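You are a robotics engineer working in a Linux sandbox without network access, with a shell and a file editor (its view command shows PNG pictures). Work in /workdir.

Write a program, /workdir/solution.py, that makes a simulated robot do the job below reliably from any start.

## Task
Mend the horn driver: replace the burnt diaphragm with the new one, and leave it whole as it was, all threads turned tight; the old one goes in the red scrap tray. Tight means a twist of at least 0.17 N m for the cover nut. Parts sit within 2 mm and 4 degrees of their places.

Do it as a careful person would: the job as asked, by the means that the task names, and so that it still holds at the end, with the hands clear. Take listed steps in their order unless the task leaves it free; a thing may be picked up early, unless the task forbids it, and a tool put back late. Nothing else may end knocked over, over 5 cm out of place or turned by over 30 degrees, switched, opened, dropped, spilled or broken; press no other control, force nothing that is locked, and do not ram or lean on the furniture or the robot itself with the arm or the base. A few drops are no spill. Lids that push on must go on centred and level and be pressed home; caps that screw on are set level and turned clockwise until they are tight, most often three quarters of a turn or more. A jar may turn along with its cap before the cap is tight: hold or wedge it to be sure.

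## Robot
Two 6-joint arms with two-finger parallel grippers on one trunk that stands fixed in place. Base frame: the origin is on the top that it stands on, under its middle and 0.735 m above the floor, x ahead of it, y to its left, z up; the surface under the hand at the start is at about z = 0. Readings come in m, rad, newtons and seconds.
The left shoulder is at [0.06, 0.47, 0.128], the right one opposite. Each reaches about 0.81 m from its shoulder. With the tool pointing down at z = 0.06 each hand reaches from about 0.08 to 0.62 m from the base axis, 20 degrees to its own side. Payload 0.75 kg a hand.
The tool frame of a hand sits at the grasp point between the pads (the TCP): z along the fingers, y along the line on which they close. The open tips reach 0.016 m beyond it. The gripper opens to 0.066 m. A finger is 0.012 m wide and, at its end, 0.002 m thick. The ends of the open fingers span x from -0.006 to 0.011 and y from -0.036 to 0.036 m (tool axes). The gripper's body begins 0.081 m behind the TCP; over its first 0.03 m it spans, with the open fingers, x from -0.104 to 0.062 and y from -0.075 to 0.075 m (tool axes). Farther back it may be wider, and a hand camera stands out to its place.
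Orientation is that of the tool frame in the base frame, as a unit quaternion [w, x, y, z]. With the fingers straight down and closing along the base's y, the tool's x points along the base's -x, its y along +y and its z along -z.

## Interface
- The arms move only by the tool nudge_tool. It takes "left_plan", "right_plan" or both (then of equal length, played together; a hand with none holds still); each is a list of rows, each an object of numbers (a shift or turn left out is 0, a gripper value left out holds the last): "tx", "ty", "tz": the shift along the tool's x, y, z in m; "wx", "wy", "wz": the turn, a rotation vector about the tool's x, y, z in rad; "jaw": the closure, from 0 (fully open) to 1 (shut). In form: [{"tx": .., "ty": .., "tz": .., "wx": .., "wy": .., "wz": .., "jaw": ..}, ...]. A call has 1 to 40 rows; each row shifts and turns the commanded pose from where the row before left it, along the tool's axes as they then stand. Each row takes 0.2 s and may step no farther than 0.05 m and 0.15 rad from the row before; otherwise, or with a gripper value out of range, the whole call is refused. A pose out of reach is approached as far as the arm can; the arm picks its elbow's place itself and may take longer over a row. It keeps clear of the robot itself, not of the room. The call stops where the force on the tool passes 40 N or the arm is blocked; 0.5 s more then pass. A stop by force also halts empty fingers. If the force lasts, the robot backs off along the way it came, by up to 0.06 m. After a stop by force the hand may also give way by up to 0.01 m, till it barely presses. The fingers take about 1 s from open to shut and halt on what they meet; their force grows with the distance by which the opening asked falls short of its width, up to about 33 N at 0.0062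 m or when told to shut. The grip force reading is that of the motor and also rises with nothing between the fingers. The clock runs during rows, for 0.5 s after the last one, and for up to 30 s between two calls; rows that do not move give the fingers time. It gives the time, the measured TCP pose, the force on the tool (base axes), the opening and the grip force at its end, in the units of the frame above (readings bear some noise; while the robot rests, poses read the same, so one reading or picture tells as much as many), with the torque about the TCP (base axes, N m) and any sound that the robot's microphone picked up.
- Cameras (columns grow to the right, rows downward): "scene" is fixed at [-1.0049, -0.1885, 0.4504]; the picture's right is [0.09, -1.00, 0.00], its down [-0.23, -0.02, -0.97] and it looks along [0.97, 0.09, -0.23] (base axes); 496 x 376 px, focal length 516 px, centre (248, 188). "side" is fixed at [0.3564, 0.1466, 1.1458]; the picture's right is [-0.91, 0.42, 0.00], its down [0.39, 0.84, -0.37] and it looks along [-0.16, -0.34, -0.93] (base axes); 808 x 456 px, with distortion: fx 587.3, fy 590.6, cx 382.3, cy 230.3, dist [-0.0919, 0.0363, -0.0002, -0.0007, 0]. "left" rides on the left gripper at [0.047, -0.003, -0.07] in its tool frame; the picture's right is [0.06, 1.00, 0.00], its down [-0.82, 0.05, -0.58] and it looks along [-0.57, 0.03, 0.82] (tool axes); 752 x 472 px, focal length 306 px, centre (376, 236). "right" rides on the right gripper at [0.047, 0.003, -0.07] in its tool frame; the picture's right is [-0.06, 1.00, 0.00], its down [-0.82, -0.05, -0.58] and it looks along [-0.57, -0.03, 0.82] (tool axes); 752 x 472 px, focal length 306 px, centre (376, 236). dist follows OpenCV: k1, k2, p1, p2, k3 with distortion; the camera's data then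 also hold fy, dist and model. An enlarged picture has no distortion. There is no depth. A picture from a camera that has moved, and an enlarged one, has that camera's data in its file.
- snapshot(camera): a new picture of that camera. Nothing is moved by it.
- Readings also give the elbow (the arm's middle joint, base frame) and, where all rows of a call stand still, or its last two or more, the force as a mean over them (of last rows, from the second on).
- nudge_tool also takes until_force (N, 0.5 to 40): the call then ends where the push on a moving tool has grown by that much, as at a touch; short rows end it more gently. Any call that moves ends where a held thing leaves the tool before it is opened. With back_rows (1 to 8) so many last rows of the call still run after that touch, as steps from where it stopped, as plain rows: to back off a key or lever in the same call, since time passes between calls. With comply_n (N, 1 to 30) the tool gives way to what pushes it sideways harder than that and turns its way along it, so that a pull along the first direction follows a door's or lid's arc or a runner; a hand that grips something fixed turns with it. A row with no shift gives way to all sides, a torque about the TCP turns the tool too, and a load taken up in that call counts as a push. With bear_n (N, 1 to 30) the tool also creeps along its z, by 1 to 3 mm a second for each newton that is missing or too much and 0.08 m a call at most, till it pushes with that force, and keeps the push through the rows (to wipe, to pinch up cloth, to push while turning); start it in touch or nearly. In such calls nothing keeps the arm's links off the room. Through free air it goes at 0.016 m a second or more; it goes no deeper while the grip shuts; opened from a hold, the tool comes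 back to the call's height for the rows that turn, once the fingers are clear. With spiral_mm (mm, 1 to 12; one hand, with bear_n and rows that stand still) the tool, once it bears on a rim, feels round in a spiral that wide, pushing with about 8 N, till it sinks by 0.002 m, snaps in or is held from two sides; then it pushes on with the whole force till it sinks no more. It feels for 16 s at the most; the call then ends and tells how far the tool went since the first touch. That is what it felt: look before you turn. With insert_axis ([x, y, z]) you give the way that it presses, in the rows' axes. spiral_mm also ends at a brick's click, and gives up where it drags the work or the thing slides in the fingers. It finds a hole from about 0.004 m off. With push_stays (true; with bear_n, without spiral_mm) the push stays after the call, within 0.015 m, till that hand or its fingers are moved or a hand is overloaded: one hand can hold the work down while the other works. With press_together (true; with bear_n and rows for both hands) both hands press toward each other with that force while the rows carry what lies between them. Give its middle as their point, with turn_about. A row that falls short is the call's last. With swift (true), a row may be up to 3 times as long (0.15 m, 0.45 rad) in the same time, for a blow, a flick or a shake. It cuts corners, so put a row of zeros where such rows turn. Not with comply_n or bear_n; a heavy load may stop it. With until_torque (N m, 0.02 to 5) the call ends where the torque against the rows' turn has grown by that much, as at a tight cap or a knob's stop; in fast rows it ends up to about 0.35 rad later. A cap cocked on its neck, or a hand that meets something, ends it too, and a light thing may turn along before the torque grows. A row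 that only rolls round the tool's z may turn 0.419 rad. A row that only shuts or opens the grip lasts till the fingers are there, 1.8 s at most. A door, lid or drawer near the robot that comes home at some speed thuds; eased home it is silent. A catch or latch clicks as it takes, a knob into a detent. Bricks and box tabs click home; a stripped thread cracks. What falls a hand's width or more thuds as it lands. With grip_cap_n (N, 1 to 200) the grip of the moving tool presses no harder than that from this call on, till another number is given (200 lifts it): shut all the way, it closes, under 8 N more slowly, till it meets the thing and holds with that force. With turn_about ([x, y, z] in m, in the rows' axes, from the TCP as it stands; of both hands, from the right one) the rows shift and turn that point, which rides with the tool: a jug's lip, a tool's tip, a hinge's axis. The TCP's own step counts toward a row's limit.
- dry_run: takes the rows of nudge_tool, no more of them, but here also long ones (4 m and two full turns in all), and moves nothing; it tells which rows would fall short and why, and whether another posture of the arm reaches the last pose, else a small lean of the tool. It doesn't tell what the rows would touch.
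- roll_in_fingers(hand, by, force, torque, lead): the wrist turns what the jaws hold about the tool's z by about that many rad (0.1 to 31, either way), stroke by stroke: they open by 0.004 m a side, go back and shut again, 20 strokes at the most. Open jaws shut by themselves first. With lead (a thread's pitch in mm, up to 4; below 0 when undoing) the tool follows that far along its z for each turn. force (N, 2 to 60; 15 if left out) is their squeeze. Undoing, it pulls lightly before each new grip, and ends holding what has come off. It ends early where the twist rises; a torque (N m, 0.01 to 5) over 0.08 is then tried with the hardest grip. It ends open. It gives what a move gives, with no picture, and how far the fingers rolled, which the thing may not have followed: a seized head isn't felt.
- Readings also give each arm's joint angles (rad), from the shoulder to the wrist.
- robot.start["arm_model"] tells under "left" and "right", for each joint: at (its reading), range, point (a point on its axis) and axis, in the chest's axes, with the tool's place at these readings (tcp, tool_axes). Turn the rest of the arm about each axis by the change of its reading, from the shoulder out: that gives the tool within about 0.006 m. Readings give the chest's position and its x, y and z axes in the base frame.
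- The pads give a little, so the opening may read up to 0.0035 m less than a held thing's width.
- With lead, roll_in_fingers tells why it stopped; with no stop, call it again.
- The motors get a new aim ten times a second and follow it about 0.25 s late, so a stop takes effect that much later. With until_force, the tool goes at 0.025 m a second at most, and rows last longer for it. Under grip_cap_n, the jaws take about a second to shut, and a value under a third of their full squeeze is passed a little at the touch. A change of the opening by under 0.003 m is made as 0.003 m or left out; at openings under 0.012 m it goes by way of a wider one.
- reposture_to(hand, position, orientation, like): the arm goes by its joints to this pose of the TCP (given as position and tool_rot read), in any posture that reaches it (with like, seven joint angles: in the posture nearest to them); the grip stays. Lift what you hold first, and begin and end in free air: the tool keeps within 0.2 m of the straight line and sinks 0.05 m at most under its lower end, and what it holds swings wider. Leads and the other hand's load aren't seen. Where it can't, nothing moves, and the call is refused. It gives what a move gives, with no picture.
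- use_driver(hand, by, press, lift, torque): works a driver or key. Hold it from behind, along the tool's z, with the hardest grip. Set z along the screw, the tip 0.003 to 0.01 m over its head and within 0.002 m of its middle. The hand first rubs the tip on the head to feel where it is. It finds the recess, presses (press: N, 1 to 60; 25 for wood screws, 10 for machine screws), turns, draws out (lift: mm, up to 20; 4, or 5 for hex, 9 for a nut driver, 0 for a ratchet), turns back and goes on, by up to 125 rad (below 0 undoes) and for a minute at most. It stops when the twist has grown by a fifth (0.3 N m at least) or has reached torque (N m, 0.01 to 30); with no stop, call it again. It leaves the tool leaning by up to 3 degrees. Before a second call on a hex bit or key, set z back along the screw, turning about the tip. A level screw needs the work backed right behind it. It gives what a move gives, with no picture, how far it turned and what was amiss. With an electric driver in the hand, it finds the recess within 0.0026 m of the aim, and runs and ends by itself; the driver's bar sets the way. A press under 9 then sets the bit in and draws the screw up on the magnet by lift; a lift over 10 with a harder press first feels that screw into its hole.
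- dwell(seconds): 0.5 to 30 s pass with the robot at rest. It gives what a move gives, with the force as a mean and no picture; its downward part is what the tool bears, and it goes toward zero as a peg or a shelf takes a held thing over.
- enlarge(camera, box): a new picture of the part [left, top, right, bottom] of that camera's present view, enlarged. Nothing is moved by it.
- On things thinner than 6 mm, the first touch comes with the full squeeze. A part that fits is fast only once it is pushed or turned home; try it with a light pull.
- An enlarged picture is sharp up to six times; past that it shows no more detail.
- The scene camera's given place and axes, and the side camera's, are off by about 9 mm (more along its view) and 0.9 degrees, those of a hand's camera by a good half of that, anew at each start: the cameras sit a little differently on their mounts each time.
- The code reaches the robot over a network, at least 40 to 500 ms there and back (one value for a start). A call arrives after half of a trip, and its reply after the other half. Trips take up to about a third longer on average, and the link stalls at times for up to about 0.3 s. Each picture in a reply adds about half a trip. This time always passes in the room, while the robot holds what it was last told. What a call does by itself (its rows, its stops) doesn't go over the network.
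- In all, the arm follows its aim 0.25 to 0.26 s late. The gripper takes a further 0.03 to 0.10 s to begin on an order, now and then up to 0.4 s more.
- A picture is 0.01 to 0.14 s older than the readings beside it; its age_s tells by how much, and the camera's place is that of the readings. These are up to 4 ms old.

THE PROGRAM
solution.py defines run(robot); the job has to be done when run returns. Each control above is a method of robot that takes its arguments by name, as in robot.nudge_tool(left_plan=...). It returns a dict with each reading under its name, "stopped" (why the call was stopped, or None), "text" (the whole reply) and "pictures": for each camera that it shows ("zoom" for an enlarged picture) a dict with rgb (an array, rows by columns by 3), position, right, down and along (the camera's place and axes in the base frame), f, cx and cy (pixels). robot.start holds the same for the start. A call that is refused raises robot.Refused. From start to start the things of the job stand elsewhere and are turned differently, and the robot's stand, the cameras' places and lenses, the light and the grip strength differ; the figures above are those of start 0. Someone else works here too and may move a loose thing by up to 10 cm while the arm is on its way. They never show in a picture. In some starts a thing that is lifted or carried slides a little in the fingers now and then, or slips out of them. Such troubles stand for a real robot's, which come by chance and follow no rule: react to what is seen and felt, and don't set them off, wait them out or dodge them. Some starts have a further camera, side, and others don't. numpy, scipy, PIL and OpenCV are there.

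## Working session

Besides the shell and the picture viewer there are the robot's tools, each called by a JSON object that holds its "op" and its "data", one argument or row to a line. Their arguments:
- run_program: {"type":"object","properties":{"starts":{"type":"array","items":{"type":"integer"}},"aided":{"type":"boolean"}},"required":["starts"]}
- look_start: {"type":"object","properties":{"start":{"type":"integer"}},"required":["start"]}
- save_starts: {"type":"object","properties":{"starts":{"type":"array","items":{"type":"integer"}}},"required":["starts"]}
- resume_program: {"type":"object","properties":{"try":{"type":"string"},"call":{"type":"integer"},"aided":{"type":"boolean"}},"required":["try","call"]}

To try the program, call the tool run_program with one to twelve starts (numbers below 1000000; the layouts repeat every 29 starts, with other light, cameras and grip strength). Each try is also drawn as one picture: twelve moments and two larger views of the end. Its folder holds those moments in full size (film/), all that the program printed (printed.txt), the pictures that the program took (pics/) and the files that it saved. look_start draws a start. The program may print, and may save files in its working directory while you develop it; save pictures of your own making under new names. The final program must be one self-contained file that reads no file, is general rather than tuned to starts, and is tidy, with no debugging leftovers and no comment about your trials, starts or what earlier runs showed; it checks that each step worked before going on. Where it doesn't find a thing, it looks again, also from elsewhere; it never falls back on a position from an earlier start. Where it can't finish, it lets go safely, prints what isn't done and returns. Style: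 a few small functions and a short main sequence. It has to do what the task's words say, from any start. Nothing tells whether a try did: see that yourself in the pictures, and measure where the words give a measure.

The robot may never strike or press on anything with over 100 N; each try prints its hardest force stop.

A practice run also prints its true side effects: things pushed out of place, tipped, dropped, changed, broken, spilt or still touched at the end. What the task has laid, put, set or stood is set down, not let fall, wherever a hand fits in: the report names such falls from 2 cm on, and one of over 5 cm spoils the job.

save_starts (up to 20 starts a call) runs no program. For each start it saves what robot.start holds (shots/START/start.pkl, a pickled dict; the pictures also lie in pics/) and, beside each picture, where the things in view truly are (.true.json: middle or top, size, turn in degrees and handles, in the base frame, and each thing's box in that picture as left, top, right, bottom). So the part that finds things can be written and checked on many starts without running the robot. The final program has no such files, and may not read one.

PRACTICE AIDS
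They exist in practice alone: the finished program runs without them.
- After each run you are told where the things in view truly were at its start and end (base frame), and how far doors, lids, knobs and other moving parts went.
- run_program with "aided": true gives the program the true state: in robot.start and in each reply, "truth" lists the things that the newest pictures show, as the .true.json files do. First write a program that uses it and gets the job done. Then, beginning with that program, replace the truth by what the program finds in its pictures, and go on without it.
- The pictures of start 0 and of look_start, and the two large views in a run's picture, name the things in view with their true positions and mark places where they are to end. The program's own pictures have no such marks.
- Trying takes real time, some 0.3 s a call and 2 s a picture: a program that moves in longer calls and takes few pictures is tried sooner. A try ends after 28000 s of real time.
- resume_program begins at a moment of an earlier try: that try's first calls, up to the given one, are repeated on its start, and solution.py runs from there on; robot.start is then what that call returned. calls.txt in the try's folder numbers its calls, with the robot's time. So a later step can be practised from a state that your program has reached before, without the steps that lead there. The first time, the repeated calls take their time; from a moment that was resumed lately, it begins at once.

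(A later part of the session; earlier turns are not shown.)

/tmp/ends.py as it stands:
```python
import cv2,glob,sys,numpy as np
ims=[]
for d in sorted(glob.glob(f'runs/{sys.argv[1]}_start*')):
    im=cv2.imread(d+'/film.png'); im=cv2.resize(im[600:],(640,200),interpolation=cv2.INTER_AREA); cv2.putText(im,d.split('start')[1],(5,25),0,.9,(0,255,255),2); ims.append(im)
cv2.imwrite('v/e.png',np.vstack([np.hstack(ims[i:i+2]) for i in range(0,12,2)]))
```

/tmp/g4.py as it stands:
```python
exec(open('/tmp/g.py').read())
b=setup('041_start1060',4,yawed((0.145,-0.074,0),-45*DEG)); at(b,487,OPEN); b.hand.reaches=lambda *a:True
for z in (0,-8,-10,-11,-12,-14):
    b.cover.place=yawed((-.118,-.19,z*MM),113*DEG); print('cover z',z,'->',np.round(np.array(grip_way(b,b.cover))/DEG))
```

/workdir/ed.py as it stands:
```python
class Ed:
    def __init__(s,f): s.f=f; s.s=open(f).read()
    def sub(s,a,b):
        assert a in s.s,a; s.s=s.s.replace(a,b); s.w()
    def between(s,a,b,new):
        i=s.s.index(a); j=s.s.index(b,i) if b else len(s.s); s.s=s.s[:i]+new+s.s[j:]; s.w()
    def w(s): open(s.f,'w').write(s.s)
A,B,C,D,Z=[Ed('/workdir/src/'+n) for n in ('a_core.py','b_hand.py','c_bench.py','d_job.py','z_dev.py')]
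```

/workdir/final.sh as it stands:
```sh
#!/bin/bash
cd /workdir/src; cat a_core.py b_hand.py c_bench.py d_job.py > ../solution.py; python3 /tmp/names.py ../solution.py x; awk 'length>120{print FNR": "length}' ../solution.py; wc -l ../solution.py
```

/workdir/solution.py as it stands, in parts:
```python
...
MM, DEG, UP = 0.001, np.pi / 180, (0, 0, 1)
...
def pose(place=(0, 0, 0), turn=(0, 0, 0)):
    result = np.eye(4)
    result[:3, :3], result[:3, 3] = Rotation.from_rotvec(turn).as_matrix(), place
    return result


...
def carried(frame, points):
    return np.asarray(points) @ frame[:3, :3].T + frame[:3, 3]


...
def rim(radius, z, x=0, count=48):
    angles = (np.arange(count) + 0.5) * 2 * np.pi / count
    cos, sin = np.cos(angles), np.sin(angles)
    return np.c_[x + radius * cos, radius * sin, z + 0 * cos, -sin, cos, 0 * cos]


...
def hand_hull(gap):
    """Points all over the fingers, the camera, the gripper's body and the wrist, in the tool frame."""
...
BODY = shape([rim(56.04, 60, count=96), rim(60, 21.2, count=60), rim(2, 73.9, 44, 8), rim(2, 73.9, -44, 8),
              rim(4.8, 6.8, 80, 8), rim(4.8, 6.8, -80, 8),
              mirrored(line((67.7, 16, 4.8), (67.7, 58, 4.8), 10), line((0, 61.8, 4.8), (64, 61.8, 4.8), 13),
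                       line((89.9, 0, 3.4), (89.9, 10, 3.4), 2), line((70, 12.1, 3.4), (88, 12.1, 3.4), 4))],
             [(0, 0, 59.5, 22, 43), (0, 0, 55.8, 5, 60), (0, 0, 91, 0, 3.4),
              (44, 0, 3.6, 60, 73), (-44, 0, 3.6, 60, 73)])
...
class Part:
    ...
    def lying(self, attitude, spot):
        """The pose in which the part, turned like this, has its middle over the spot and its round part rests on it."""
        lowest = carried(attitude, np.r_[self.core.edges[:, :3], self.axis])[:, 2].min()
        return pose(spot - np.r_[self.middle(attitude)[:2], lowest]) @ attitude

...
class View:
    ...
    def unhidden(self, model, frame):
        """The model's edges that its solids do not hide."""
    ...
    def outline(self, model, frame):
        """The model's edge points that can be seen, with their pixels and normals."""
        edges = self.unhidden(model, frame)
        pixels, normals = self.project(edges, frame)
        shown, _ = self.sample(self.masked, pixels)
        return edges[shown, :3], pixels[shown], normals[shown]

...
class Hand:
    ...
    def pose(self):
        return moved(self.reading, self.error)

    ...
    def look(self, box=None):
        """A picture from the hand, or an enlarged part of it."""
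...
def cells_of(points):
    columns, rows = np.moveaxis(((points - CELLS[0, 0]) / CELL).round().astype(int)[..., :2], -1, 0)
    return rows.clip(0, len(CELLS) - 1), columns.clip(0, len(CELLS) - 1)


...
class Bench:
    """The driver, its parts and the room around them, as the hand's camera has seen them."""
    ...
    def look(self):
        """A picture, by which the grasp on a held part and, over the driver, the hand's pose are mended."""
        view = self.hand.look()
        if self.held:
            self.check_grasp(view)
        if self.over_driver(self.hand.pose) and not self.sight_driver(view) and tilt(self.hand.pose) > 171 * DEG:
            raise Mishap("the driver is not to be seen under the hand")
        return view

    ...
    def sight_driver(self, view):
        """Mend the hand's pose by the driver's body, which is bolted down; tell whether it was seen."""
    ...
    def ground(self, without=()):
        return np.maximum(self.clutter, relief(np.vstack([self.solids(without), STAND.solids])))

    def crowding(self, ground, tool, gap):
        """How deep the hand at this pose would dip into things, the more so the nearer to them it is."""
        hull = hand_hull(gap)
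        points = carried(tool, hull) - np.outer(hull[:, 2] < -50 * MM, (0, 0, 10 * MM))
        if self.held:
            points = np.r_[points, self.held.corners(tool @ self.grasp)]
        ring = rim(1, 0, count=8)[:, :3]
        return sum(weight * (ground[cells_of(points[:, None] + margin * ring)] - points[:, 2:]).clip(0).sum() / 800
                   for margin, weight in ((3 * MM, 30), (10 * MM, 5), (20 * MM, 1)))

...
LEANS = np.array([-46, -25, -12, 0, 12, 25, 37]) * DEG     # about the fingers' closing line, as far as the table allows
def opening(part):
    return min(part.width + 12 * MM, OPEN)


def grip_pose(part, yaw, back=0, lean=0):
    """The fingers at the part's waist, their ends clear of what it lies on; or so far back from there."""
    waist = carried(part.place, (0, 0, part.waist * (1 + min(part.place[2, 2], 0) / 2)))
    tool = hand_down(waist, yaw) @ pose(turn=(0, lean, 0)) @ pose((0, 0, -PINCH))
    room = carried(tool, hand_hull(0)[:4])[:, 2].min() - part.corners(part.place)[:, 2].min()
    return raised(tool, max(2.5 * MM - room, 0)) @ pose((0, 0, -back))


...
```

```bash
cd /workdir && cat solution.py | sed -n 1000,1400p; cat /tmp/g.py
```

```text
                return option
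        raise Trouble("the hand does not reach there")

    def free_spots(self, part):
        """Places on the table near the hand, each with a toll for its distance and for want of room for the part."""
        stretch = norm(CELLS[..., :2] - self.hand.shoulder, axis=2)
        room = np.min([distance_transform_edt(self.ground() == 0) * CELL, norm(CELLS, axis=2) - 0.1,
                       stretch - 0.19, 0.56 - stretch], 0) - part.radius
        tolls = (norm(CELLS[..., :2] - self.hand.pose[:2, 3], axis=2) + 6 * (35 * MM - room).clip(0)).ravel() / 100
        return [(CELLS.reshape(-1, 3)[cell], tolls[cell]) for cell in tolls.argsort()[:600:5]]


# ---------------------------------------------------------------- taking and setting down

LEANS = np.array([-46, -25, -12, 0, 12, 25, 37]) * DEG     # about the fingers' closing line, as far as the table allows


def opening(part):
    return min(part.width + 12 * MM, OPEN)


def grip_pose(part, yaw, back=0, lean=0):
    """The fingers at the part's waist, their ends clear of what it lies on; or so far back from there."""
    waist = carried(part.place, (0, 0, part.waist * (1 + min(part.place[2, 2], 0) / 2)))
    tool = hand_down(waist, yaw) @ pose(turn=(0, lean, 0)) @ pose((0, 0, -PINCH))
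    room = carried(tool, hand_hull(0)[:4])[:, 2].min() - part.corners(part.place)[:, 2].min()
    return raised(tool, max(2.5 * MM - room, 0)) @ pose((0, 0, -back))


def grip_way(bench, part):
    """Yaw and lean of a hand that closes across the part's axis; it leans for room, or if the part is upside down."""
    axis = part.place[:3, 2]
    if abs(axis[2]) < 0.85:
        yaws = bearing(axis) + np.array([0, np.pi])
    else:
        yaws = yaw_of(part.place) + np.arange(0, 360, 180 if part.sits else part.period or 15) * DEG

    def tools_of(way):
        return [grip_pose(part, way[0], back, way[1]) for back in (0, 40 * MM)]

    def toll(way):
        tool = tools_of(way)[0]
        failures = sum(norm(step_between(tool, other) / spread(20, 20, 10, 20)) < 1 for other in part.tried)
        return 0.04 * max(tool[:3, 2] @ axis - 0.8, 0) + 0.004 * abs(way[1]) + 0.003 * failures
    return bench.roomiest(product(yaws, [0] if part.sits else LEANS), tools_of, opening(part), part, toll)


def search(bench, part):
    bench.hand.lift(0.15)
    bench.hand.jaws(OPEN)
    bench.find(part, [bench.overlook()])
    part.stray = True


def reach_for(bench, part):
    """Put the open fingers around the part, sighting it on the way down and finding it anew if it has gone."""
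    hand = bench.hand
    for _ in range(8):
        hand.jaws(opening(part))
        yaw, lean = grip_way(bench, part)
        bench.travel(grip_pose(part, yaw, 40 * MM, lean))
        if part.stray:
            bench.inspect(part)
            continue
        part.tried.append(grip_pose(part, yaw, 0, lean))
        for back, reach in ((18 * MM, 20), (0, 5), (0, 4)):
            if not bench.sees(part, bench.look(), reach):
                break
            hand.go(grip_pose(part, yaw, back, lean), 3 * MM if back else 0.8 * MM, pace=6 * MM)
        else:
            return
        search(bench, part)
    raise Trouble(f"the {part.name} cannot be reached")


def grip(bench, part):
    hand = bench.hand
    hand.jaws(0)
    cant = abs(hand.pose[:3, 1] @ part.place[:3, 2])
    if not -4 * MM < hand.gap - part.width < (0.3 + 15 * cant) * MM:
        raise Mishap(f"the {part.name} is not between the fingers")
    bench.held, bench.grasp, part.tried = part, inv(hand.pose) @ part.place, []


def note_seat(part):
    """Keep where a seated part is seen, so that the camera's bias cancels when it is put back."""
    if part.sits:
        part.seat[:3, 3] += (part.place - part.seat)[:3, 3].clip(-0.8 * MM, 0.8 * MM)


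def take(bench, part):
    reach_for(bench, part)
    note_seat(part)
    grip(bench, part)
    bench.hand.rise(20 * MM, pace=4 * MM)
    sight_load(bench)


def holding(bench, place, height=0):
    """The hand's pose that holds its part so high over this place."""
    return raised(place, height) @ inv(bench.grasp)


def facing(bench, spot, yaw):
    """The held part standing level on this spot, turned as it is when the hand has this yaw."""
    return yawed(spot, yaw - yaw_of(inv(bench.grasp)))


def release(bench, gap):
    bench.held.place, bench.held = bench.load, None
    bench.hand.jaws(gap)


def settled(grasp):
    """The grasp once the part has swung between the pads so far that the hand can lean enough to stand it level."""
    skew = np.arctan2(grasp[0, 2], -grasp[2, 2])
    return swung(grasp, skew - skew.clip(LEANS[0], LEANS[-1]))


def landing(bench, spot, yaw):
    """The hand's poses where its part touches down, and where that has rolled over its edge to stand on the spot."""
    part, upright = bench.held, inv(settled(bench.grasp))
    end = yawed(spot, yaw - yaw_of(upright)) @ upright
    load = end @ bench.grasp
    way = (part.radius * np.tan(tilt(load) / 2) + part.waist) * load[:2, 2]
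    return pose((*way, spot[2] - part.corners(load)[:, 2].min())) @ end, end


def set_down(bench, spot, yaw):
    """Stand the held part on this spot, and see that it stays."""
    hand, part = bench.hand, bench.held
    bench.travel(raised(landing(bench, spot, yaw)[0], 30 * MM))
    bench.look()
    start, end = landing(bench, spot, yaw)
    hand.go(raised(start, 8 * MM), pace=8 * MM)
    hand.press(12 if bench.askew else 4, (end - start)[:3, 3] * (1, 1, 0))
    if bench.askew:
        bench.grasp = settled(bench.grasp)
        bench.look()
    release(bench, opening(part))
    hand.back_off(40 * MM)
    if not (bench.sees(part, bench.look(), 10) and tilt(part.place) < 12 * DEG):
        raise Mishap(f"the {part.name} did not stay as it was put")


def park(bench):
    """Stand the held part nearby, where a plumb hand has room to take it again."""
    part, yaws = bench.held, yaw_of(bench.hand.pose) + np.arange(8 if bench.askew else 1) * 45 * DEG

    def tools_of(option):
        spot, yaw, _ = option
        return [*landing(bench, spot, yaw), hand_down(spot + (0, 0, part.waist + PINCH), yaw)]
    options = [(spot, yaw, toll) for spot, toll in bench.free_spots(part) for yaw in yaws]
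    set_down(bench, *bench.roomiest(options, tools_of, opening(part), toll=itemgetter(2))[:2])


def scrap(bench):
    tray = bench.tray
    for _ in range(4):
        yaw = bench.roomiest(yaw_of(tray.place) + np.array([0.5, -0.5]) * np.pi,
                             lambda yaw: landing(bench, tray.place[:3, 3] + (0, 0, 4 * MM), yaw), OPEN)
        bench.travel(raised(landing(bench, tray.place[:3, 3], yaw)[1], 70 * MM))
        view = bench.look()
        if bench.sees(tray, view, 15):
            return set_down(bench, tray.place[:3, 3] + (0, 0, 4 * MM), yaw)
        bench.find(tray, [view])
    raise Trouble("the scrap tray cannot be reached")


def sight_load(bench):
    bench.look()
    if bench.askew:
        raise Mishap(f"the {bench.held.name} sits askew in the fingers")


def sink(bench, place, lead_in):
    """Lower the held part in short steps, centring it by sight before each; tell whether it got down."""
    hand, heights = bench.hand, [np.inf, np.inf]
    for _ in range(24):
        sight_load(bench)
        beside, above = offset(bench.load, place)
        if above < 0.8 * MM:
            return beside < 1.5 * MM
        if beside < 0.7 * MM or not lead_in < above < lead_in + 6 * MM:
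            if heights[-2] - above < 1 * MM:
                return beside < 0.7 * MM and above < 1.5 * MM
            heights.append(above)
            above = max(above - 4 * MM, -1 * MM)
        hand.check(hand.shift(hand.eased(raised(place, above), bench.load), pace=2 * MM))
    return False


def lower_onto(bench, place, lead_in):
    """Bring the held part down onto its place on the driver; lift it again if it lands beside."""
    hand = bench.hand
    for _ in range(4):
        bench.travel(holding(bench, place, lead_in + 16 * MM))
        sight_load(bench)
        way_up = hand.eased(raised(hand.pose, lead_in + 7 * MM))
        hand.go(moved(holding(bench, place), way_up), pace=3 * MM)
        if sink(bench, place, lead_in):
            return
    raise Mishap(f"the {bench.held.name} does not go onto its seat")


def install(bench, lead_in):
    """Seat the held part on the driver, let go and see that it sits."""
    part, spot = bench.held, bench.held.seat[:3, 3]
    yaws = yaw_of(holding(bench, part.seat) if part.period else part.seat) + np.array([0, np.pi])
    yaw = bench.roomiest(yaws, lambda yaw: landing(bench, spot, yaw)[1:], bench.hand.gap,
                         toll=lambda yaw: 1e-4 * (yaw - yaws[0]))
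    lower_onto(bench, facing(bench, spot, yaw), lead_in)
    release(bench, opening(part))
    bench.hand.rise(25 * MM, pace=6 * MM)
    if not (bench.sees(part, bench.look(), 6) and part.sits):
        raise Mishap(f"the {part.name} does not sit on its seat")


# ---------------------------------------------------------------- the nuts

PITCH, THREAD = 1 * MM, 6 * MM                            # a nut rises so far in a turn, and until it is free
SWING, NUT_GAP = 30 * DEG, 33 * MM                        # the fingers' room beside the cover
TWIST = 0.26                                              # N m beyond the wrist's friction, well over the 0.17 asked


def stroke(way):
    """Rows that turn a nut by a sixth of a turn, clockwise for way 1, and bring the open fingers back."""
    turn = [{"wz": way * SWING / 1.5, "tz": way * PITCH / 18}] * 3
    return [{"jaw": 1}, *turn, {}, {"jaw": 1 - NUT_GAP / OPEN}] + [{"wz": -way * SWING / 1.5}] * 3


def nut_yaw(bench, nut):
    """The middle of the hand's swing at this nut: camera outward, unless the wrist would run out."""
    yaws = yaw_of(nut.seat) + np.array([0, np.pi])
    return min(yaws, key=lambda yaw: max(abs(bench.hand.wrist(hand_down(nut.seat[:3, 3], yaw))) + SWING, 2.8))


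def gauge(bench, nut):
    """How high the nut stands over its seat."""
    for reach in (4, 8):
        if bench.sees(nut, bench.look(), reach) and offset(nut.place, nut.seat)[0] < 3 * MM:
            return offset(nut.place, nut.seat)[1]
    raise Mishap(f"the {nut.name} is not on its stud")


def straddle(bench, nut, swing):
    goal = grip_pose(nut, nut_yaw(bench, nut) + swing)
    if not bench.hand.near(goal, 1.5 * MM, 3 * DEG):
        bench.hand.go(goal, 0.8 * MM, pace=6 * MM)


def spin(bench, nut, way, count, height):
    """Turn the nut from this height by so many strokes; give its height then, as seen or as reckoned.

    The lower of the two is safe both ways: undoing goes on longer, and tightening by feel begins sooner.
    """
    straddle(bench, nut, way * SWING)
    bench.hand.check(bench.hand.play(stroke(way) * count))
    return min(gauge(bench, nut), height - way * count * PITCH / 6)


def run_up(bench, nut):
    """Undo the nut by a good turn more than it takes to rise off its thread."""
    height = offset(nut.place, nut.seat)[1]
    for _ in range(12):
        if height < THREAD - 0.6 * PITCH:
            height = spin(bench, nut, -1, 4, height)
    for _ in range(2):
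        height = spin(bench, nut, -1, 4, height)
    if height < THREAD - 2 * MM:
        raise Mishap(f"the {nut.name} does not come undone")


def run_down(bench, nut):
    """Turn the nut from the top of its thread to about half a turn short of its seat."""
    height = min(gauge(bench, nut), THREAD - PITCH / 6)
    while height > 0.6 * PITCH:
        height = spin(bench, nut, 1, min(4, round(6 * height / PITCH) - 3), height)


def unscrew(bench, nut):
    """Undo the nut and lift it from its stud."""
    hand, yaw = bench.hand, nut_yaw(bench, nut) + SWING
    hand.jaws(NUT_GAP)
    bench.travel(grip_pose(nut, yaw, 50 * MM))
    for height in (16 * MM, 0):
        bench.look()
        hand.go(grip_pose(nut, yaw, height), 3 * MM if height else 1.5 * MM, pace=6 * MM)
    gauge(bench, nut)
    note_seat(nut)
    run_up(bench, nut)
    straddle(bench, nut, -SWING)
    grip(bench, nut)
    hand.play([{"wz": -SWING / 1.5}] * 3, touching=True)
    hand.check(hand.shift(hand.eased(raised(hand.pose, 8 * MM)), pace=2 * MM))
    hand.rise(12 * MM, pace=4 * MM)
    bench.look()


def screw_on(bench):
    """Set the held nut on its stud, run it nearly down and tighten it."""
    hand, nut = bench.hand, bench.held
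    lower_onto(bench, facing(bench, nut.seat[:3, 3] + (0, 0, THREAD), nut_yaw(bench, nut) + SWING), 2 * MM)
    hand.play([{"wz": SWING / 1.5}] * 3, touching=True)
    release(bench, NUT_GAP)
    run_down(bench, nut)
    tighten(bench, nut)


def twist_after(hand, turn):
    hand.play([{"wz": turn}], touching=True)
    return hand.twist


def tighten(bench, nut):
    """Turn on by feel, in smaller steps once the nut bites, until it holds against the full twist."""
    hand, end = bench.hand, nut_yaw(bench, nut) - SWING
    for _ in range(24):
        straddle(bench, nut, SWING + 4 * DEG)
        friction = np.mean([twist_after(hand, 1.5 * DEG) for _ in range(5)][1:])
        hand.jaws(0)
        felt = [0, 0]
        while np.mean(felt[-2:]) < TWIST and wrap(yaw_of(hand.pose) - end) > 4 * DEG and len(felt) < 40:
            felt.append(twist_after(hand, (2 if felt[-1] > 0.07 else 7) * DEG) - friction)
        hand.jaws(NUT_GAP)
        if gauge(bench, nut) < 1.5 * MM and np.mean(felt[-2:]) >= TWIST:
            return hand.rise(40 * MM, pace=8 * MM)
    raise Mishap(f"the {nut.name} does not get tight")


# ---------------------------------------------------------------- the job

def fetch(bench, part):
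    on_stud = part in bench.nuts and offset(part.place, part.seat)[0] < 3 * MM
    (unscrew if on_stud else take)(bench, part)


def recover(bench, part):
    """Set down a part that sits badly in the fingers, or find one that has left them."""
    if bench.held:
        bench.hand.jaws(0)
        if bench.hand.gap > 3 * MM:
            return park(bench)
    bench.held = None
    bench.hand.jaws(opening(part))
    if not bench.sees(part, bench.overlook(), 15):
        search(bench, part)


def move(bench, part, deliver):
    """Fetch a part and deliver it; if it slips on the way, take it up again."""
    for attempt in range(12):
        try:
            if attempt:
                recover(bench, part)
            fetch(bench, part)
            return deliver(bench)
        except Mishap as mishap:
            print(mishap)
    raise Trouble(f"every try with the {part.name} went wrong")


def withdraw(bench):
    """Set down what is still held and take the hand clear."""
    hand = bench.hand
    with suppress(Trouble):
        if bench.held:
            park(bench)
    if bench.held:
        hand.toward(raised(hand.pose, -hand.pose[2, 3]), pace=10 * MM, until_force=10)
        release(bench, opening(bench.held))
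    with suppress(Trouble):
        hand.lift(0.22)


def steps(bench):
    moves = [(f"take off the {nut.name}", nut, park) for nut in bench.nuts]
    moves += [("take off the cover", bench.cover, park),
              ("scrap the burnt diaphragm", bench.old, scrap),
              ("fit the new diaphragm", bench.new, partial(install, lead_in=7 * MM)),
              ("put the cover on", bench.cover, partial(install, lead_in=14 * MM))]
    moves += [(f"tighten the {nut.name}", nut, screw_on) for nut in bench.nuts]
    return [("find the parts", bench.survey), *[(name, partial(move, bench, *how)) for name, *how in moves]]


def run(robot):
    bench = Bench(Hand(robot))
    todo = steps(bench)
    try:
        while todo:
            todo[0][1]()
            todo.pop(0)
        print("The driver is mended.")
    except (Trouble, robot.Refused) as trouble:
        print(f"Gave up, because {trouble}. Not done: {', '.join(name for name, _ in todo)}.")
    withdraw(bench)
exec(open('off.py').read()); QUIET=True
import json,pickle
from PIL import Image
def pic(run,k):
    f=sorted(glob.glob(f'runs/{run}/pics/{k:03d}_*.png'))
    f=[x for x in f if 'right' in x or 'zoom' in x][0]; d=json.load(open(f[:-3]+'json')); d['rgb']=np.array(Image.open(f).convert('RGB')); return d
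S=pickle.load(open(glob.glob('shots/*/start.pkl')[0],'rb'))
class Rob:
    def __init__(s,run): s.run=run; s.start=S; s.n=0; s.log=[(0,0,{})]; s.views=[]
    def pack(s,k): pass
    def snapshot(s,camera): return {'pictures':{'right':pic(s.run,s.k)}}
    def enlarge(s,camera,box): return {'pictures':{'zoom':pic(s.run,int(sorted(glob.glob(f'runs/{s.run}/pics/*zoom.png'))[0].split('/')[-1][:3]))}}
def setup(run,kcal,driver):
    r=Rob(run); h=Hand(r); h.mount0=h.mount.copy(); b=Bench(h); at(b,kcal,OPEN); print('cal',h.calibrate(), fmt(step_between(h.mount0,h.mount)))
    b.driver.place=driver
    for part, seat in zip((b.old, b.cover, *b.nuts), (DIAPHRAGM_SEAT, COVER_SEAT, *NUT_SEATS)):
        part.place, part.seat = driver @ seat, driver @ seat
    return b
def at(b,k,gap):
    h=b.hand; h.robot.k=k; t=View(pic(h.robot.run,k)).camera@inv(h.mount0); x,y,z,w=Rotation.from_matrix(t[:3,:3]).as_quat()
    h.reply=dict(right_position=t[:3,3],right_tool_rot=[w,x,y,z],right_finger_gap=gap)
```

```bash
cd /workdir && export OMP_NUM_THREADS=1 && cat > /tmp/g5.py <<'E'
import sys; sys.path.insert(0,'/workdir')
from solution import *
class H: pass
b=Bench(H())
for part in (b.cover,b.new,b.nuts[0]):
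  for nm,att in (('up',np.eye(4)),('side',pose(turn=(0,np.pi/2,0))),('down',pose(turn=(0,np.pi,0)))):
    part.place=part.lying(att,np.array([0.2,-0.2,0]))
    out=[]
    for lean in LEANS:
        t=grip_pose(part,0,0,lean); hull=hand_hull(opening(part))
        p=carried(t,hull)-np.outer(hull[:,2]<-50*MM,(0,0,10*MM))
        out.append((round(p[hull[:,2]>=-50*MM,2].min()/MM,1),round(p[hull[:,2]<-50*MM,2].min()/MM,1)))
    print(part.name,nm,out)
E
python3 /tmp/g5.py; python3 /tmp/ends.py 041
```

```text
cover up [(np.float64(5.1), np.float64(8.2)), (np.float64(6.7), np.float64(43.3)), (np.float64(8.2), np.float64(62.7)), (np.float64(10.0), np.float64(78.0)), (np.float64(9.7), np.float64(73.4)), (np.float64(9.6), np.float64(44.4)), (np.float64(9.8), np.float64(15.9))]
cover side [(np.float64(19.0), np.float64(22.2)), (np.float64(20.6), np.float64(57.2)), (np.float64(22.2), np.float64(76.6)), (np.float64(23.9), np.float64(91.9)), (np.float64(23.6), np.float64(87.3)), (np.float64(23.6), np.float64(58.4)), (np.float64(23.7), np.float64(29.8))]
cover down [(np.float64(9.0), np.float64(12.1)), (np.float64(10.6), np.float64(47.2)), (np.float64(12.1), np.float64(66.6)), (np.float64(13.9), np.float64(81.9)), (np.float64(13.6), np.float64(77.3)), (np.float64(13.5), np.float64(48.3)), (np.float64(13.7), np.float64(19.8))]
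new diaphragm up [(np.float64(5.6), np.float64(8.7)), (np.float64(7.2), np.float64(43.8)), (np.float64(8.7), np.float64(63.2)), (np.float64(10.5), np.float64(78.5)), (np.float64(10.2), np.float64(73.9)), (np.float64(10.1), np.float64(44.9)), (np.float64(10.3), np.float64(16.4))]
new diaphragm side [(np.float64(15.0), np.float64(18.2)), (np.float64(16.6), np.float64(53.2)), (np.float64(18.2), np.float64(72.6)), (np.float64(19.9), np.float64(87.9)), (np.float64(19.6), np.float64(83.3)), (np.float64(19.6), np.float64(54.4)), (np.float64(19.7), np.float64(25.8))]
new diaphragm down [(np.float64(4.3), np.float64(7.5)), (np.float64(5.9), np.float64(42.5)), (np.float64(7.5), np.float64(61.9)), (np.float64(9.2), np.float64(77.2)), (np.float64(8.9), np.float64(72.6)), (np.float64(8.9), np.float64(43.7)), (np.float64(9.1), np.float64(15.1))]
first nut up [(np.float64(2.5), np.float64(5.7)), (np.float64(2.5), np.float64(39.1)), (np.float64(2.5), np.float64(56.9)), (np.float64(4.0), np.float64(72.0)), (np.float64(3.7), np.float64(67.4)), (np.float64(3.6), np.float64(38.4)), (np.float64(3.8), np.float64(9.9))]
first nut side [(np.float64(2.5), np.float64(5.7)), (np.float64(3.8), np.float64(40.4)), (np.float64(5.4), np.float64(59.8)), (np.float64(7.1), np.float64(75.1)), (np.float64(6.8), np.float64(70.5)), (np.float64(6.7), np.float64(41.6)), (np.float64(6.9), np.float64(13.0))]
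first nut down [(np.float64(2.5), np.float64(5.7)), (np.float64(2.5), np.float64(39.1)), (np.float64(2.5), np.float64(56.9)), (np.float64(3.5), np.float64(71.5)), (np.float64(3.2), np.float64(66.9)), (np.float64(3.1), np.float64(37.9)), (np.float64(3.3), np.float64(9.4))]
```

View /workdir/v/e.png

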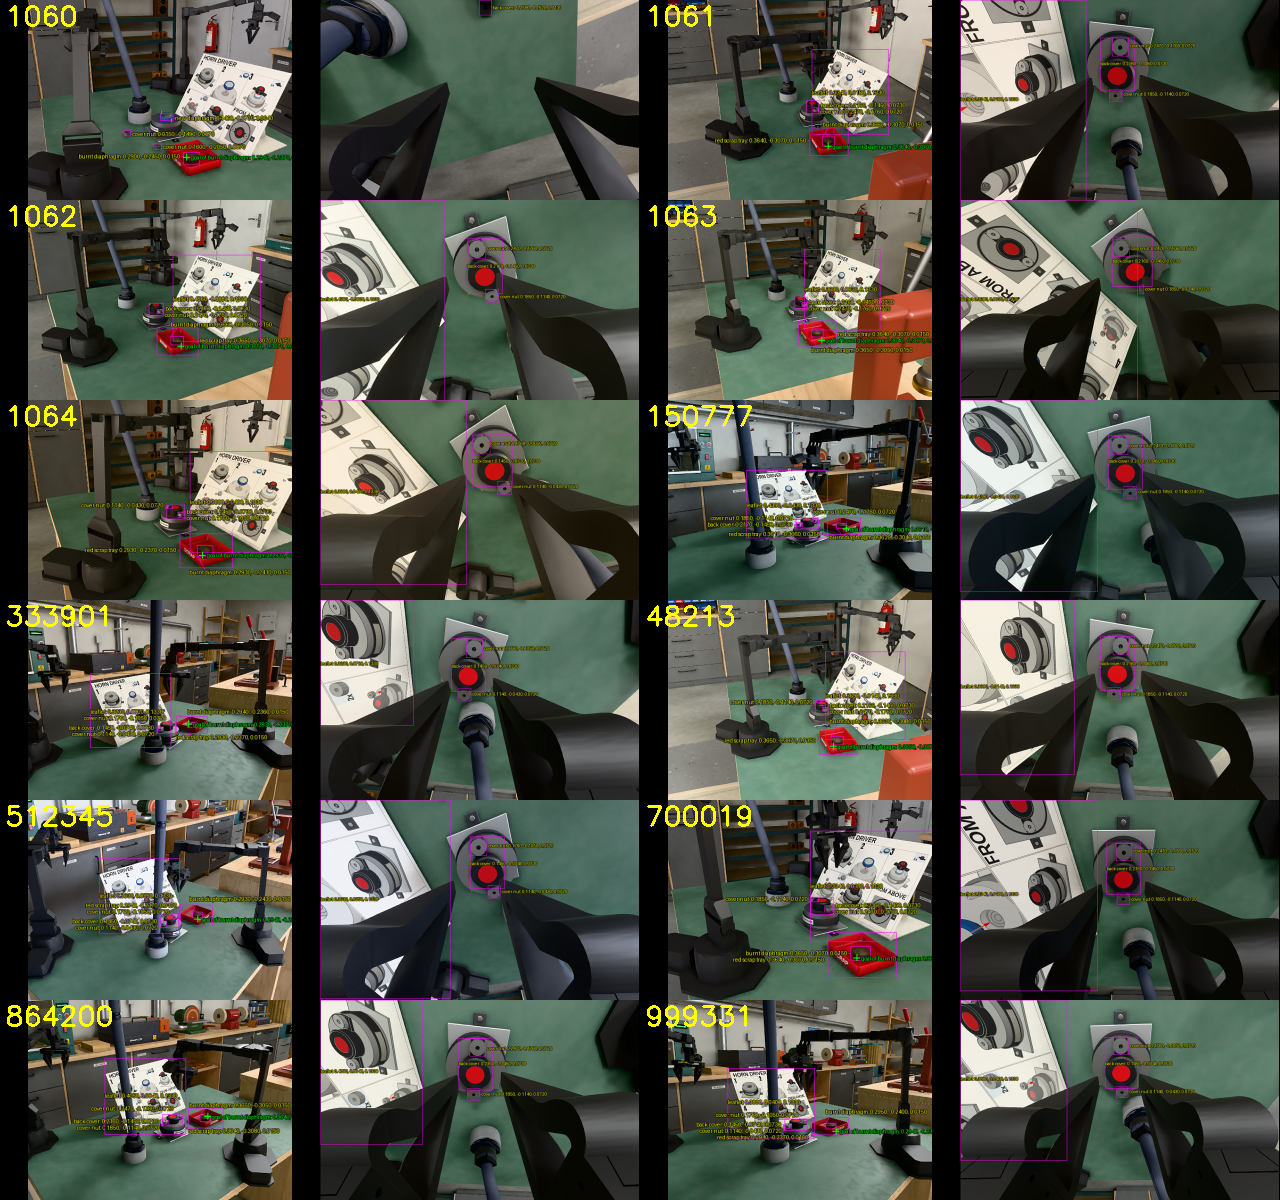

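```bash
cd /workdir && export OMP_NUM_THREADS=1 && cp -r src old/src8 && PYTHONPATH=. python3 - <<'E'
from ed import *
C.sub('''        ring = rim(1, 0, count=8)[:, :3]
        return sum(weight * (ground[cells_of(points[:, None] + margin * ring)] - points[:, 2:]).clip(0).sum() / 800
''','''        ring, heights = rim(1, 0, count=8)[:, :3], points[:, 2:].clip(0)
        return sum(weight * (ground[cells_of(points[:, None] + margin * ring)] - heights).clip(0).sum() / 800
''')
C.sub('''        view = self.hand.look()
        self.sight_driver(view)
        return view

    def find(''','''        """A picture, by which the hand's pose is mended only if most of the driver is in it."""
        view, place = self.hand.look(), self.driver.place
        if len(view.outline(BODY, place)[0]) > 0.5 * len(view.unhidden(BODY, place)):
            self.sight_driver(view)
        return view

    def find(''')
E
./final.sh; diff solution.py old/final_v3.py; python3 /tmp/g4.py
```

```text
undefined []
unused ['_', '__init__', 'run']
1397 ../solution.py
886,889c886,887
<         """A picture, by which the hand's pose is mended only if most of the driver is in it."""
<         view, place = self.hand.look(), self.driver.place
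<         if len(view.outline(BODY, place)[0]) > 0.5 * len(view.unhidden(BODY, place)):
<             self.sight_driver(view)
---
>         view = self.hand.look()
>         self.sight_driver(view)
970,971c968,969
<         ring, heights = rim(1, 0, count=8)[:, :3], points[:, 2:].clip(0)
<         return sum(weight * (ground[cells_of(points[:, None] + margin * ring)] - heights).clip(0).sum() / 800
---
>         ring = rim(1, 0, count=8)[:, :3]
>         return sum(weight * (ground[cells_of(points[:, None] + margin * ring)] - points[:, 2:]).clip(0).sum() / 800
cal True [ 2.92 -8.38 -0.53] mm [0.47 0.44 0.54] deg
cover z 0 -> [113.   0.]
cover z -8 -> [113.   0.]
cover z -10 -> [113.   0.]
cover z -11 -> [113.   0.]
cover z -12 -> [113.   0.]
cover z -14 -> [113.   0.]
```

```bash
cd /workdir && cp solution.py old/final_v4.py
```

```text
(no output)
```

{"op": "run_program", "data": {
  "starts": [1060,1055,1065,1066,1067,1068,1069,1070,1071,1072,1073,1074]
}}

```text
start 1060: the program ran to its end; ended at 1029 s after 672 calls; force stops 0; side effects: none; picture: runs/042_start1060/film.png
truly, at the start (base frame, m): new diaphragm middle [0.095, -0.182, 0.011], turned 78.0 degrees; back cover middle [0.145, -0.074, 0.073], turned -45.0 degrees; cover nut middle [0.114, -0.043, 0.072], turned -45.0 degrees; cover nut middle [0.176, -0.105, 0.072], turned -45.0 degrees; red scrap tray top [0.293, -0.237, 0.004], turned -45.0 degrees; red scrap tray middle [0.293, -0.237, 0.015], turned -45.0 degrees
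truly, at the end (base frame, m): new diaphragm middle [0.145, -0.073, 0.064], turned -16.0 degrees; back cover middle [0.145, -0.074, 0.073], turned -45.0 degrees; cover nut middle [0.114, -0.043, 0.072], turned 35.0 degrees; cover nut middle [0.176, -0.105, 0.072], turned -145.0 degrees; burnt diaphragm middle [0.291, -0.241, 0.015], turned -136.0 degrees; red scrap tray top [0.294, -0.237, 0.004], turned -45.0 degrees; leaflet middle [0.352, 0.025, 0.133], turned -38.0 degrees; red scrap tray middle [0.294, -0.237, 0.015], turned -45.0 degrees
The driver is mended.

start 1055: the program ran to its end; ended at 1112 s after 663 calls; force stops 0; side effects: none; picture: runs/042_start1055/film.png
truly, at the start (base frame, m): new diaphragm middle [0.109, -0.049, 0.011], turned -87.0 degrees; back cover middle [0.216, -0.145, 0.073], turned -45.0 degrees; cover nut middle [0.185, -0.114, 0.072], turned -45.0 degrees; cover nut middle [0.247, -0.176, 0.072], turned -45.0 degrees; red scrap tray top [0.364, -0.308, 0.004], turned -45.0 degrees; red scrap tray middle [0.364, -0.308, 0.015], turned -45.0 degrees; leaflet middle [0.378, -0.054, 0.133], turned -44.0 degrees
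truly, at the end (base frame, m): new diaphragm middle [0.215, -0.145, 0.064], turned -87.0 degrees; back cover middle [0.215, -0.145, 0.073], turned -45.0 degrees; cover nut middle [0.185, -0.114, 0.072], turned 74.0 degrees; cover nut middle [0.247, -0.176, 0.072], turned 126.0 degrees; burnt diaphragm middle [0.366, -0.308, 0.015], turned -135.0 degrees; red scrap tray top [0.364, -0.308, 0.004], turned -45.0 degrees; leaflet middle [0.378, -0.054, 0.133], turned -44.0 degrees; red scrap tray middle [0.364, -0.308, 0.015], turned -45.0 degrees
The driver is mended.

start 1065: the program ran to its end; ended at 1204 s after 669 calls; force stops 0; side effects: none; picture: runs/042_start1065/film.png
truly, at the start (base frame, m): new diaphragm middle [0.118, -0.049, 0.011], turned -25.0 degrees; back cover middle [0.216, -0.145, 0.073], turned -45.0 degrees; cover nut middle [0.185, -0.114, 0.072], turned -45.0 degrees; cover nut middle [0.247, -0.176, 0.072], turned -45.0 degrees; red scrap tray top [0.364, -0.308, 0.004], turned -45.0 degrees; red scrap tray middle [0.364, -0.308, 0.015], turned -45.0 degrees; leaflet middle [0.393, -0.018, 0.133], turned -30.0 degrees
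truly, at the end (base frame, m): new diaphragm middle [0.216, -0.145, 0.064], turned -142.0 degrees; back cover middle [0.216, -0.145, 0.073], turned -45.0 degrees; cover nut middle [0.185, -0.114, 0.072], turned 11.0 degrees; cover nut middle [0.247, -0.176, 0.072], turned -142.0 degrees; burnt diaphragm middle [0.365, -0.305, 0.015], turned -134.0 degrees; red scrap tray top [0.365, -0.307, 0.004], turned -45.0 degrees; leaflet middle [0.393, -0.018, 0.133], turned -30.0 degrees; red scrap tray middle [0.365, -0.307, 0.015], turned -45.0 degrees
The driver is mended.

start 1066: the program ran to its end; ended at 1091 s after 709 calls; force stops 0; side effects: none; picture: runs/042_start1066/film.png
truly, at the start (base frame, m): new diaphragm middle [0.038, -0.184, 0.011], turned 132.0 degrees; back cover middle [0.145, -0.074, 0.073], turned -45.0 degrees; cover nut middle [0.114, -0.043, 0.072], turned -45.0 degrees; cover nut middle [0.176, -0.105, 0.072], turned -45.0 degrees; red scrap tray top [0.293, -0.237, 0.004], turned -45.0 degrees; red scrap tray middle [0.293, -0.237, 0.015], turned -45.0 degrees
truly, at the end (base frame, m): new diaphragm middle [0.145, -0.074, 0.064], turned 40.0 degrees; back cover middle [0.145, -0.074, 0.073], turned -45.0 degrees; cover nut middle [0.114, -0.043, 0.072], turned 164.0 degrees; cover nut middle [0.176, -0.105, 0.072], turned -171.0 degrees; burnt diaphragm middle [0.292, -0.239, 0.015], turned -135.0 degrees; red scrap tray top [0.294, -0.237, 0.004], turned -45.0 degrees; leaflet middle [0.38, -0.002, 0.133], turned -57.0 degrees; red scrap tray middle [0.294, -0.237, 0.015], turned -45.0 degrees
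The driver is mended.

start 1067: the program ran to its end; ended at 1273 s after 724 calls; force stops 0; side effects: none; picture: runs/042_start1067/film.png
truly, at the start (base frame, m): new diaphragm middle [0.059, -0.182, 0.011], turned -81.0 degrees; back cover middle [0.145, -0.074, 0.073], turned -45.0 degrees; cover nut middle [0.114, -0.043, 0.072], turned -45.0 degrees; cover nut middle [0.176, -0.105, 0.072], turned -45.0 degrees; red scrap tray top [0.293, -0.237, 0.004], turned -45.0 degrees; red scrap tray middle [0.293, -0.237, 0.015], turned -45.0 degrees
truly, at the end (base frame, m): new diaphragm middle [0.145, -0.074, 0.064], turned -162.0 degrees; back cover middle [0.145, -0.075, 0.073], turned -45.0 degrees; cover nut middle [0.114, -0.043, 0.072], turned 162.0 degrees; cover nut middle [0.176, -0.105, 0.072], turned -146.0 degrees; burnt diaphragm middle [0.293, -0.235, 0.015], turned -135.0 degrees; red scrap tray top [0.294, -0.237, 0.004], turned -45.0 degrees; red scrap tray middle [0.294, -0.237, 0.015], turned -45.0 degrees; leaflet middle [0.405, 0.039, 0.133], turned -50.0 degrees
The driver is mended.

start 1068: the program ran to its end; ended at 1468 s after 803 calls; force stops 0; side effects: none; picture: runs/042_start1068/film.png
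truly, at the start (base frame, m): new diaphragm middle [0.043, -0.188, 0.011], turned 131.0 degrees; back cover middle [0.145, -0.074, 0.073], turned -45.0 degrees; cover nut middle [0.114, -0.043, 0.072], turned -45.0 degrees; cover nut middle [0.176, -0.105, 0.072], turned -45.0 degrees; red scrap tray top [0.293, -0.237, 0.004], turned -45.0 degrees; red scrap tray middle [0.293, -0.237, 0.015], turned -45.0 degrees; leaflet middle [0.323, 0.072, 0.133], turned -43.0 degrees
truly, at the end (base frame, m): new diaphragm middle [0.145, -0.074, 0.064], turned 41.0 degrees; back cover middle [0.145, -0.075, 0.073], turned -45.0 degrees; cover nut middle [0.114, -0.043, 0.072], turned 98.0 degrees; cover nut middle [0.176, -0.105, 0.072], turned 10.0 degrees; burnt diaphragm middle [0.294, -0.236, 0.015], turned -135.0 degrees; red scrap tray top [0.294, -0.237, 0.004], turned -45.0 degrees; leaflet middle [0.323, 0.072, 0.133], turned -43.0 degrees; red scrap tray middle [0.294, -0.237, 0.015], turned -45.0 degrees
the part slipped out
the first nut sits askew in the fingers
the first nut did not stay as it was put
The driver is mended.

start 1069: the program ran to its end; ended at 1390 s after 716 calls; force stops 0; side effects: none; picture: runs/042_start1069/film.png
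truly, at the start (base frame, m): new diaphragm middle [0.023, -0.178, 0.011], turned 91.0 degrees; back cover middle [0.145, -0.074, 0.073], turned -45.0 degrees; cover nut middle [0.114, -0.043, 0.072], turned -45.0 degrees; cover nut middle [0.176, -0.105, 0.072], turned -45.0 degrees; red scrap tray top [0.293, -0.237, 0.004], turned -45.0 degrees; red scrap tray middle [0.293, -0.237, 0.015], turned -45.0 degrees; leaflet middle [0.196, 0.153, 0.133], turned -33.0 degrees
truly, at the end (base frame, m): new diaphragm middle [0.145, -0.074, 0.064], turned 1.0 degrees; back cover middle [0.145, -0.074, 0.073], turned -45.0 degrees; cover nut middle [0.114, -0.043, 0.072], turned 165.0 degrees; cover nut middle [0.176, -0.105, 0.072], turned 40.0 degrees; burnt diaphragm middle [0.295, -0.237, 0.015], turned -135.0 degrees; red scrap tray top [0.294, -0.237, 0.004], turned -45.0 degrees; red scrap tray middle [0.294, -0.237, 0.015], turned -45.0 degrees; leaflet middle [0.196, 0.153, 0.133], turned -33.0 degrees
The driver is mended.

start 1070: the program ran to its end; ended at 1182 s after 684 calls; force stops 0; side effects: none; picture: runs/042_start1070/film.png
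truly, at the start (base frame, m): new diaphragm middle [0.357, -0.153, 0.011], turned 130.0 degrees; back cover middle [0.216, -0.145, 0.073], turned -45.0 degrees; cover nut middle [0.185, -0.114, 0.072], turned -45.0 degrees; cover nut middle [0.247, -0.176, 0.072], turned -45.0 degrees; red scrap tray top [0.364, -0.308, 0.004], turned -45.0 degrees; red scrap tray middle [0.364, -0.308, 0.015], turned -45.0 degrees
truly, at the end (base frame, m): new diaphragm middle [0.216, -0.145, 0.064], turned -178.0 degrees; back cover middle [0.216, -0.144, 0.073], turned -45.0 degrees; cover nut middle [0.185, -0.114, 0.072], turned 9.0 degrees; cover nut middle [0.247, -0.176, 0.072], turned -17.0 degrees; burnt diaphragm middle [0.364, -0.308, 0.015], turned -136.0 degrees; red scrap tray top [0.365, -0.307, 0.004], turned -45.0 degrees; red scrap tray middle [0.365, -0.307, 0.015], turned -45.0 degrees; leaflet middle [0.4, 0.039, 0.133], turned -47.0 degrees
The driver is mended.

start 1071: the program ran to its end; ended at 1082 s after 702 calls; force stops 0; side effects: none; picture: runs/042_start1071/film.png
truly, at the start (base frame, m): new diaphragm middle [0.078, -0.175, 0.011], turned -63.0 degrees; back cover middle [0.216, -0.145, 0.073], turned -45.0 degrees; cover nut middle [0.185, -0.114, 0.072], turned -45.0 degrees; cover nut middle [0.247, -0.176, 0.072], turned -45.0 degrees; red scrap tray top [0.364, -0.308, 0.004], turned -45.0 degrees; red scrap tray middle [0.364, -0.308, 0.015], turned -45.0 degrees; leaflet middle [0.323, 0.056, 0.133], turned -61.0 degrees
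truly, at the end (base frame, m): new diaphragm middle [0.216, -0.145, 0.064], turned -156.0 degrees; back cover middle [0.215, -0.145, 0.073], turned -45.0 degrees; cover nut middle [0.185, -0.114, 0.072], turned -106.0 degrees; cover nut middle [0.247, -0.176, 0.072], turned -173.0 degrees; burnt diaphragm middle [0.365, -0.305, 0.015], turned -136.0 degrees; red scrap tray top [0.364, -0.308, 0.004], turned -45.0 degrees; red scrap tray middle [0.364, -0.308, 0.015], turned -45.0 degrees; leaflet middle [0.323, 0.056, 0.133], turned -61.0 degrees
The driver is mended.

start 1072: the program ran to its end; ended at 1180 s after 642 calls; force stops 0; side effects: none; picture: runs/042_start1072/film.png
truly, at the start (base frame, m): new diaphragm middle [0.071, -0.238, 0.011], turned -2.0 degrees; back cover middle [0.145, -0.074, 0.073], turned -45.0 degrees; cover nut middle [0.114, -0.043, 0.072], turned -45.0 degrees; cover nut middle [0.176, -0.105, 0.072], turned -45.0 degrees; red scrap tray top [0.293, -0.237, 0.004], turned -45.0 degrees; red scrap tray middle [0.293, -0.237, 0.015], turned -45.0 degrees; leaflet middle [0.399, 0.01, 0.133], turned -44.0 degrees
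truly, at the end (base frame, m): new diaphragm middle [0.145, -0.074, 0.064], turned -91.0 degrees; back cover middle [0.146, -0.074, 0.073], turned -45.0 degrees; cover nut middle [0.114, -0.043, 0.072], turned 11.0 degrees; cover nut middle [0.176, -0.105, 0.072], turned -146.0 degrees; burnt diaphragm middle [0.294, -0.239, 0.015], turned -136.0 degrees; red scrap tray top [0.294, -0.237, 0.004], turned -45.0 degrees; red scrap tray middle [0.294, -0.237, 0.015], turned -45.0 degrees; leaflet middle [0.399, 0.01, 0.133], turned -44.0 degrees
The driver is mended.

start 1073: the program ran to its end; ended at 1066 s after 726 calls; force stops 0; side effects: none; picture: runs/042_start1073/film.png
truly, at the start (base frame, m): new diaphragm middle [0.043, -0.093, 0.011], turned -90.0 degrees; back cover middle [0.216, -0.145, 0.073], turned -45.0 degrees; cover nut middle [0.185, -0.114, 0.072], turned -45.0 degrees; cover nut middle [0.247, -0.176, 0.072], turned -45.0 degrees; red scrap tray top [0.364, -0.308, 0.004], turned -45.0 degrees; red scrap tray middle [0.364, -0.308, 0.015], turned -45.0 degrees
truly, at the end (base frame, m): new diaphragm middle [0.216, -0.145, 0.064], turned -108.0 degrees; back cover middle [0.216, -0.144, 0.073], turned -45.0 degrees; cover nut middle [0.185, -0.114, 0.072], turned 11.0 degrees; cover nut middle [0.247, -0.176, 0.072], turned -104.0 degrees; burnt diaphragm middle [0.366, -0.305, 0.015], turned -134.0 degrees; red scrap tray top [0.364, -0.307, 0.004], turned -45.0 degrees; leaflet middle [0.405, 0.004, 0.133], turned -39.0 degrees; red scrap tray middle [0.364, -0.307, 0.015], turned -45.0 degrees
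the new diaphragm sits askew in the fingers
The driver is mended.

start 1074: the program ran to its end; ended at 1053 s after 698 calls; force stops 0; side effects: none; picture: runs/042_start1074/film.png
truly, at the start (base frame, m): new diaphragm middle [0.077, -0.173, 0.011], turned 44.0 degrees; back cover middle [0.216, -0.145, 0.073], turned -45.0 degrees; cover nut middle [0.185, -0.114, 0.072], turned -45.0 degrees; cover nut middle [0.247, -0.176, 0.072], turned -45.0 degrees; red scrap tray top [0.364, -0.308, 0.004], turned -45.0 degrees; red scrap tray middle [0.364, -0.308, 0.015], turned -45.0 degrees; leaflet middle [0.411, -0.016, 0.133], turned -53.0 degrees
truly, at the end (base frame, m): new diaphragm middle [0.215, -0.145, 0.064], turned -44.0 degrees; back cover middle [0.215, -0.146, 0.073], turned -45.0 degrees; cover nut middle [0.185, -0.114, 0.072], turned 11.0 degrees; cover nut middle [0.247, -0.176, 0.072], turned -145.0 degrees; burnt diaphragm middle [0.356, -0.316, 0.015], turned -135.0 degrees; red scrap tray top [0.364, -0.308, 0.004], turned -45.0 degrees; leaflet middle [0.411, -0.016, 0.133], turned -53.0 degrees; red scrap tray middle [0.364, -0.308, 0.015], turned -45.0 degrees
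The driver is mended.
```

```bash
cd /workdir && python3 /tmp/ends.py 042; ls runs/042_start1068; cat runs/042_start1068/printed.txt; grep -n -i -E "left the tool|thud|crack|stop" runs/042_start1068/calls.txt | head
```

```text
calls.txt
film
film.png
pics
printed.txt
solution.py
the part slipped out
the first nut sits askew in the fingers
the first nut did not stay as it was put
The driver is mended.
```

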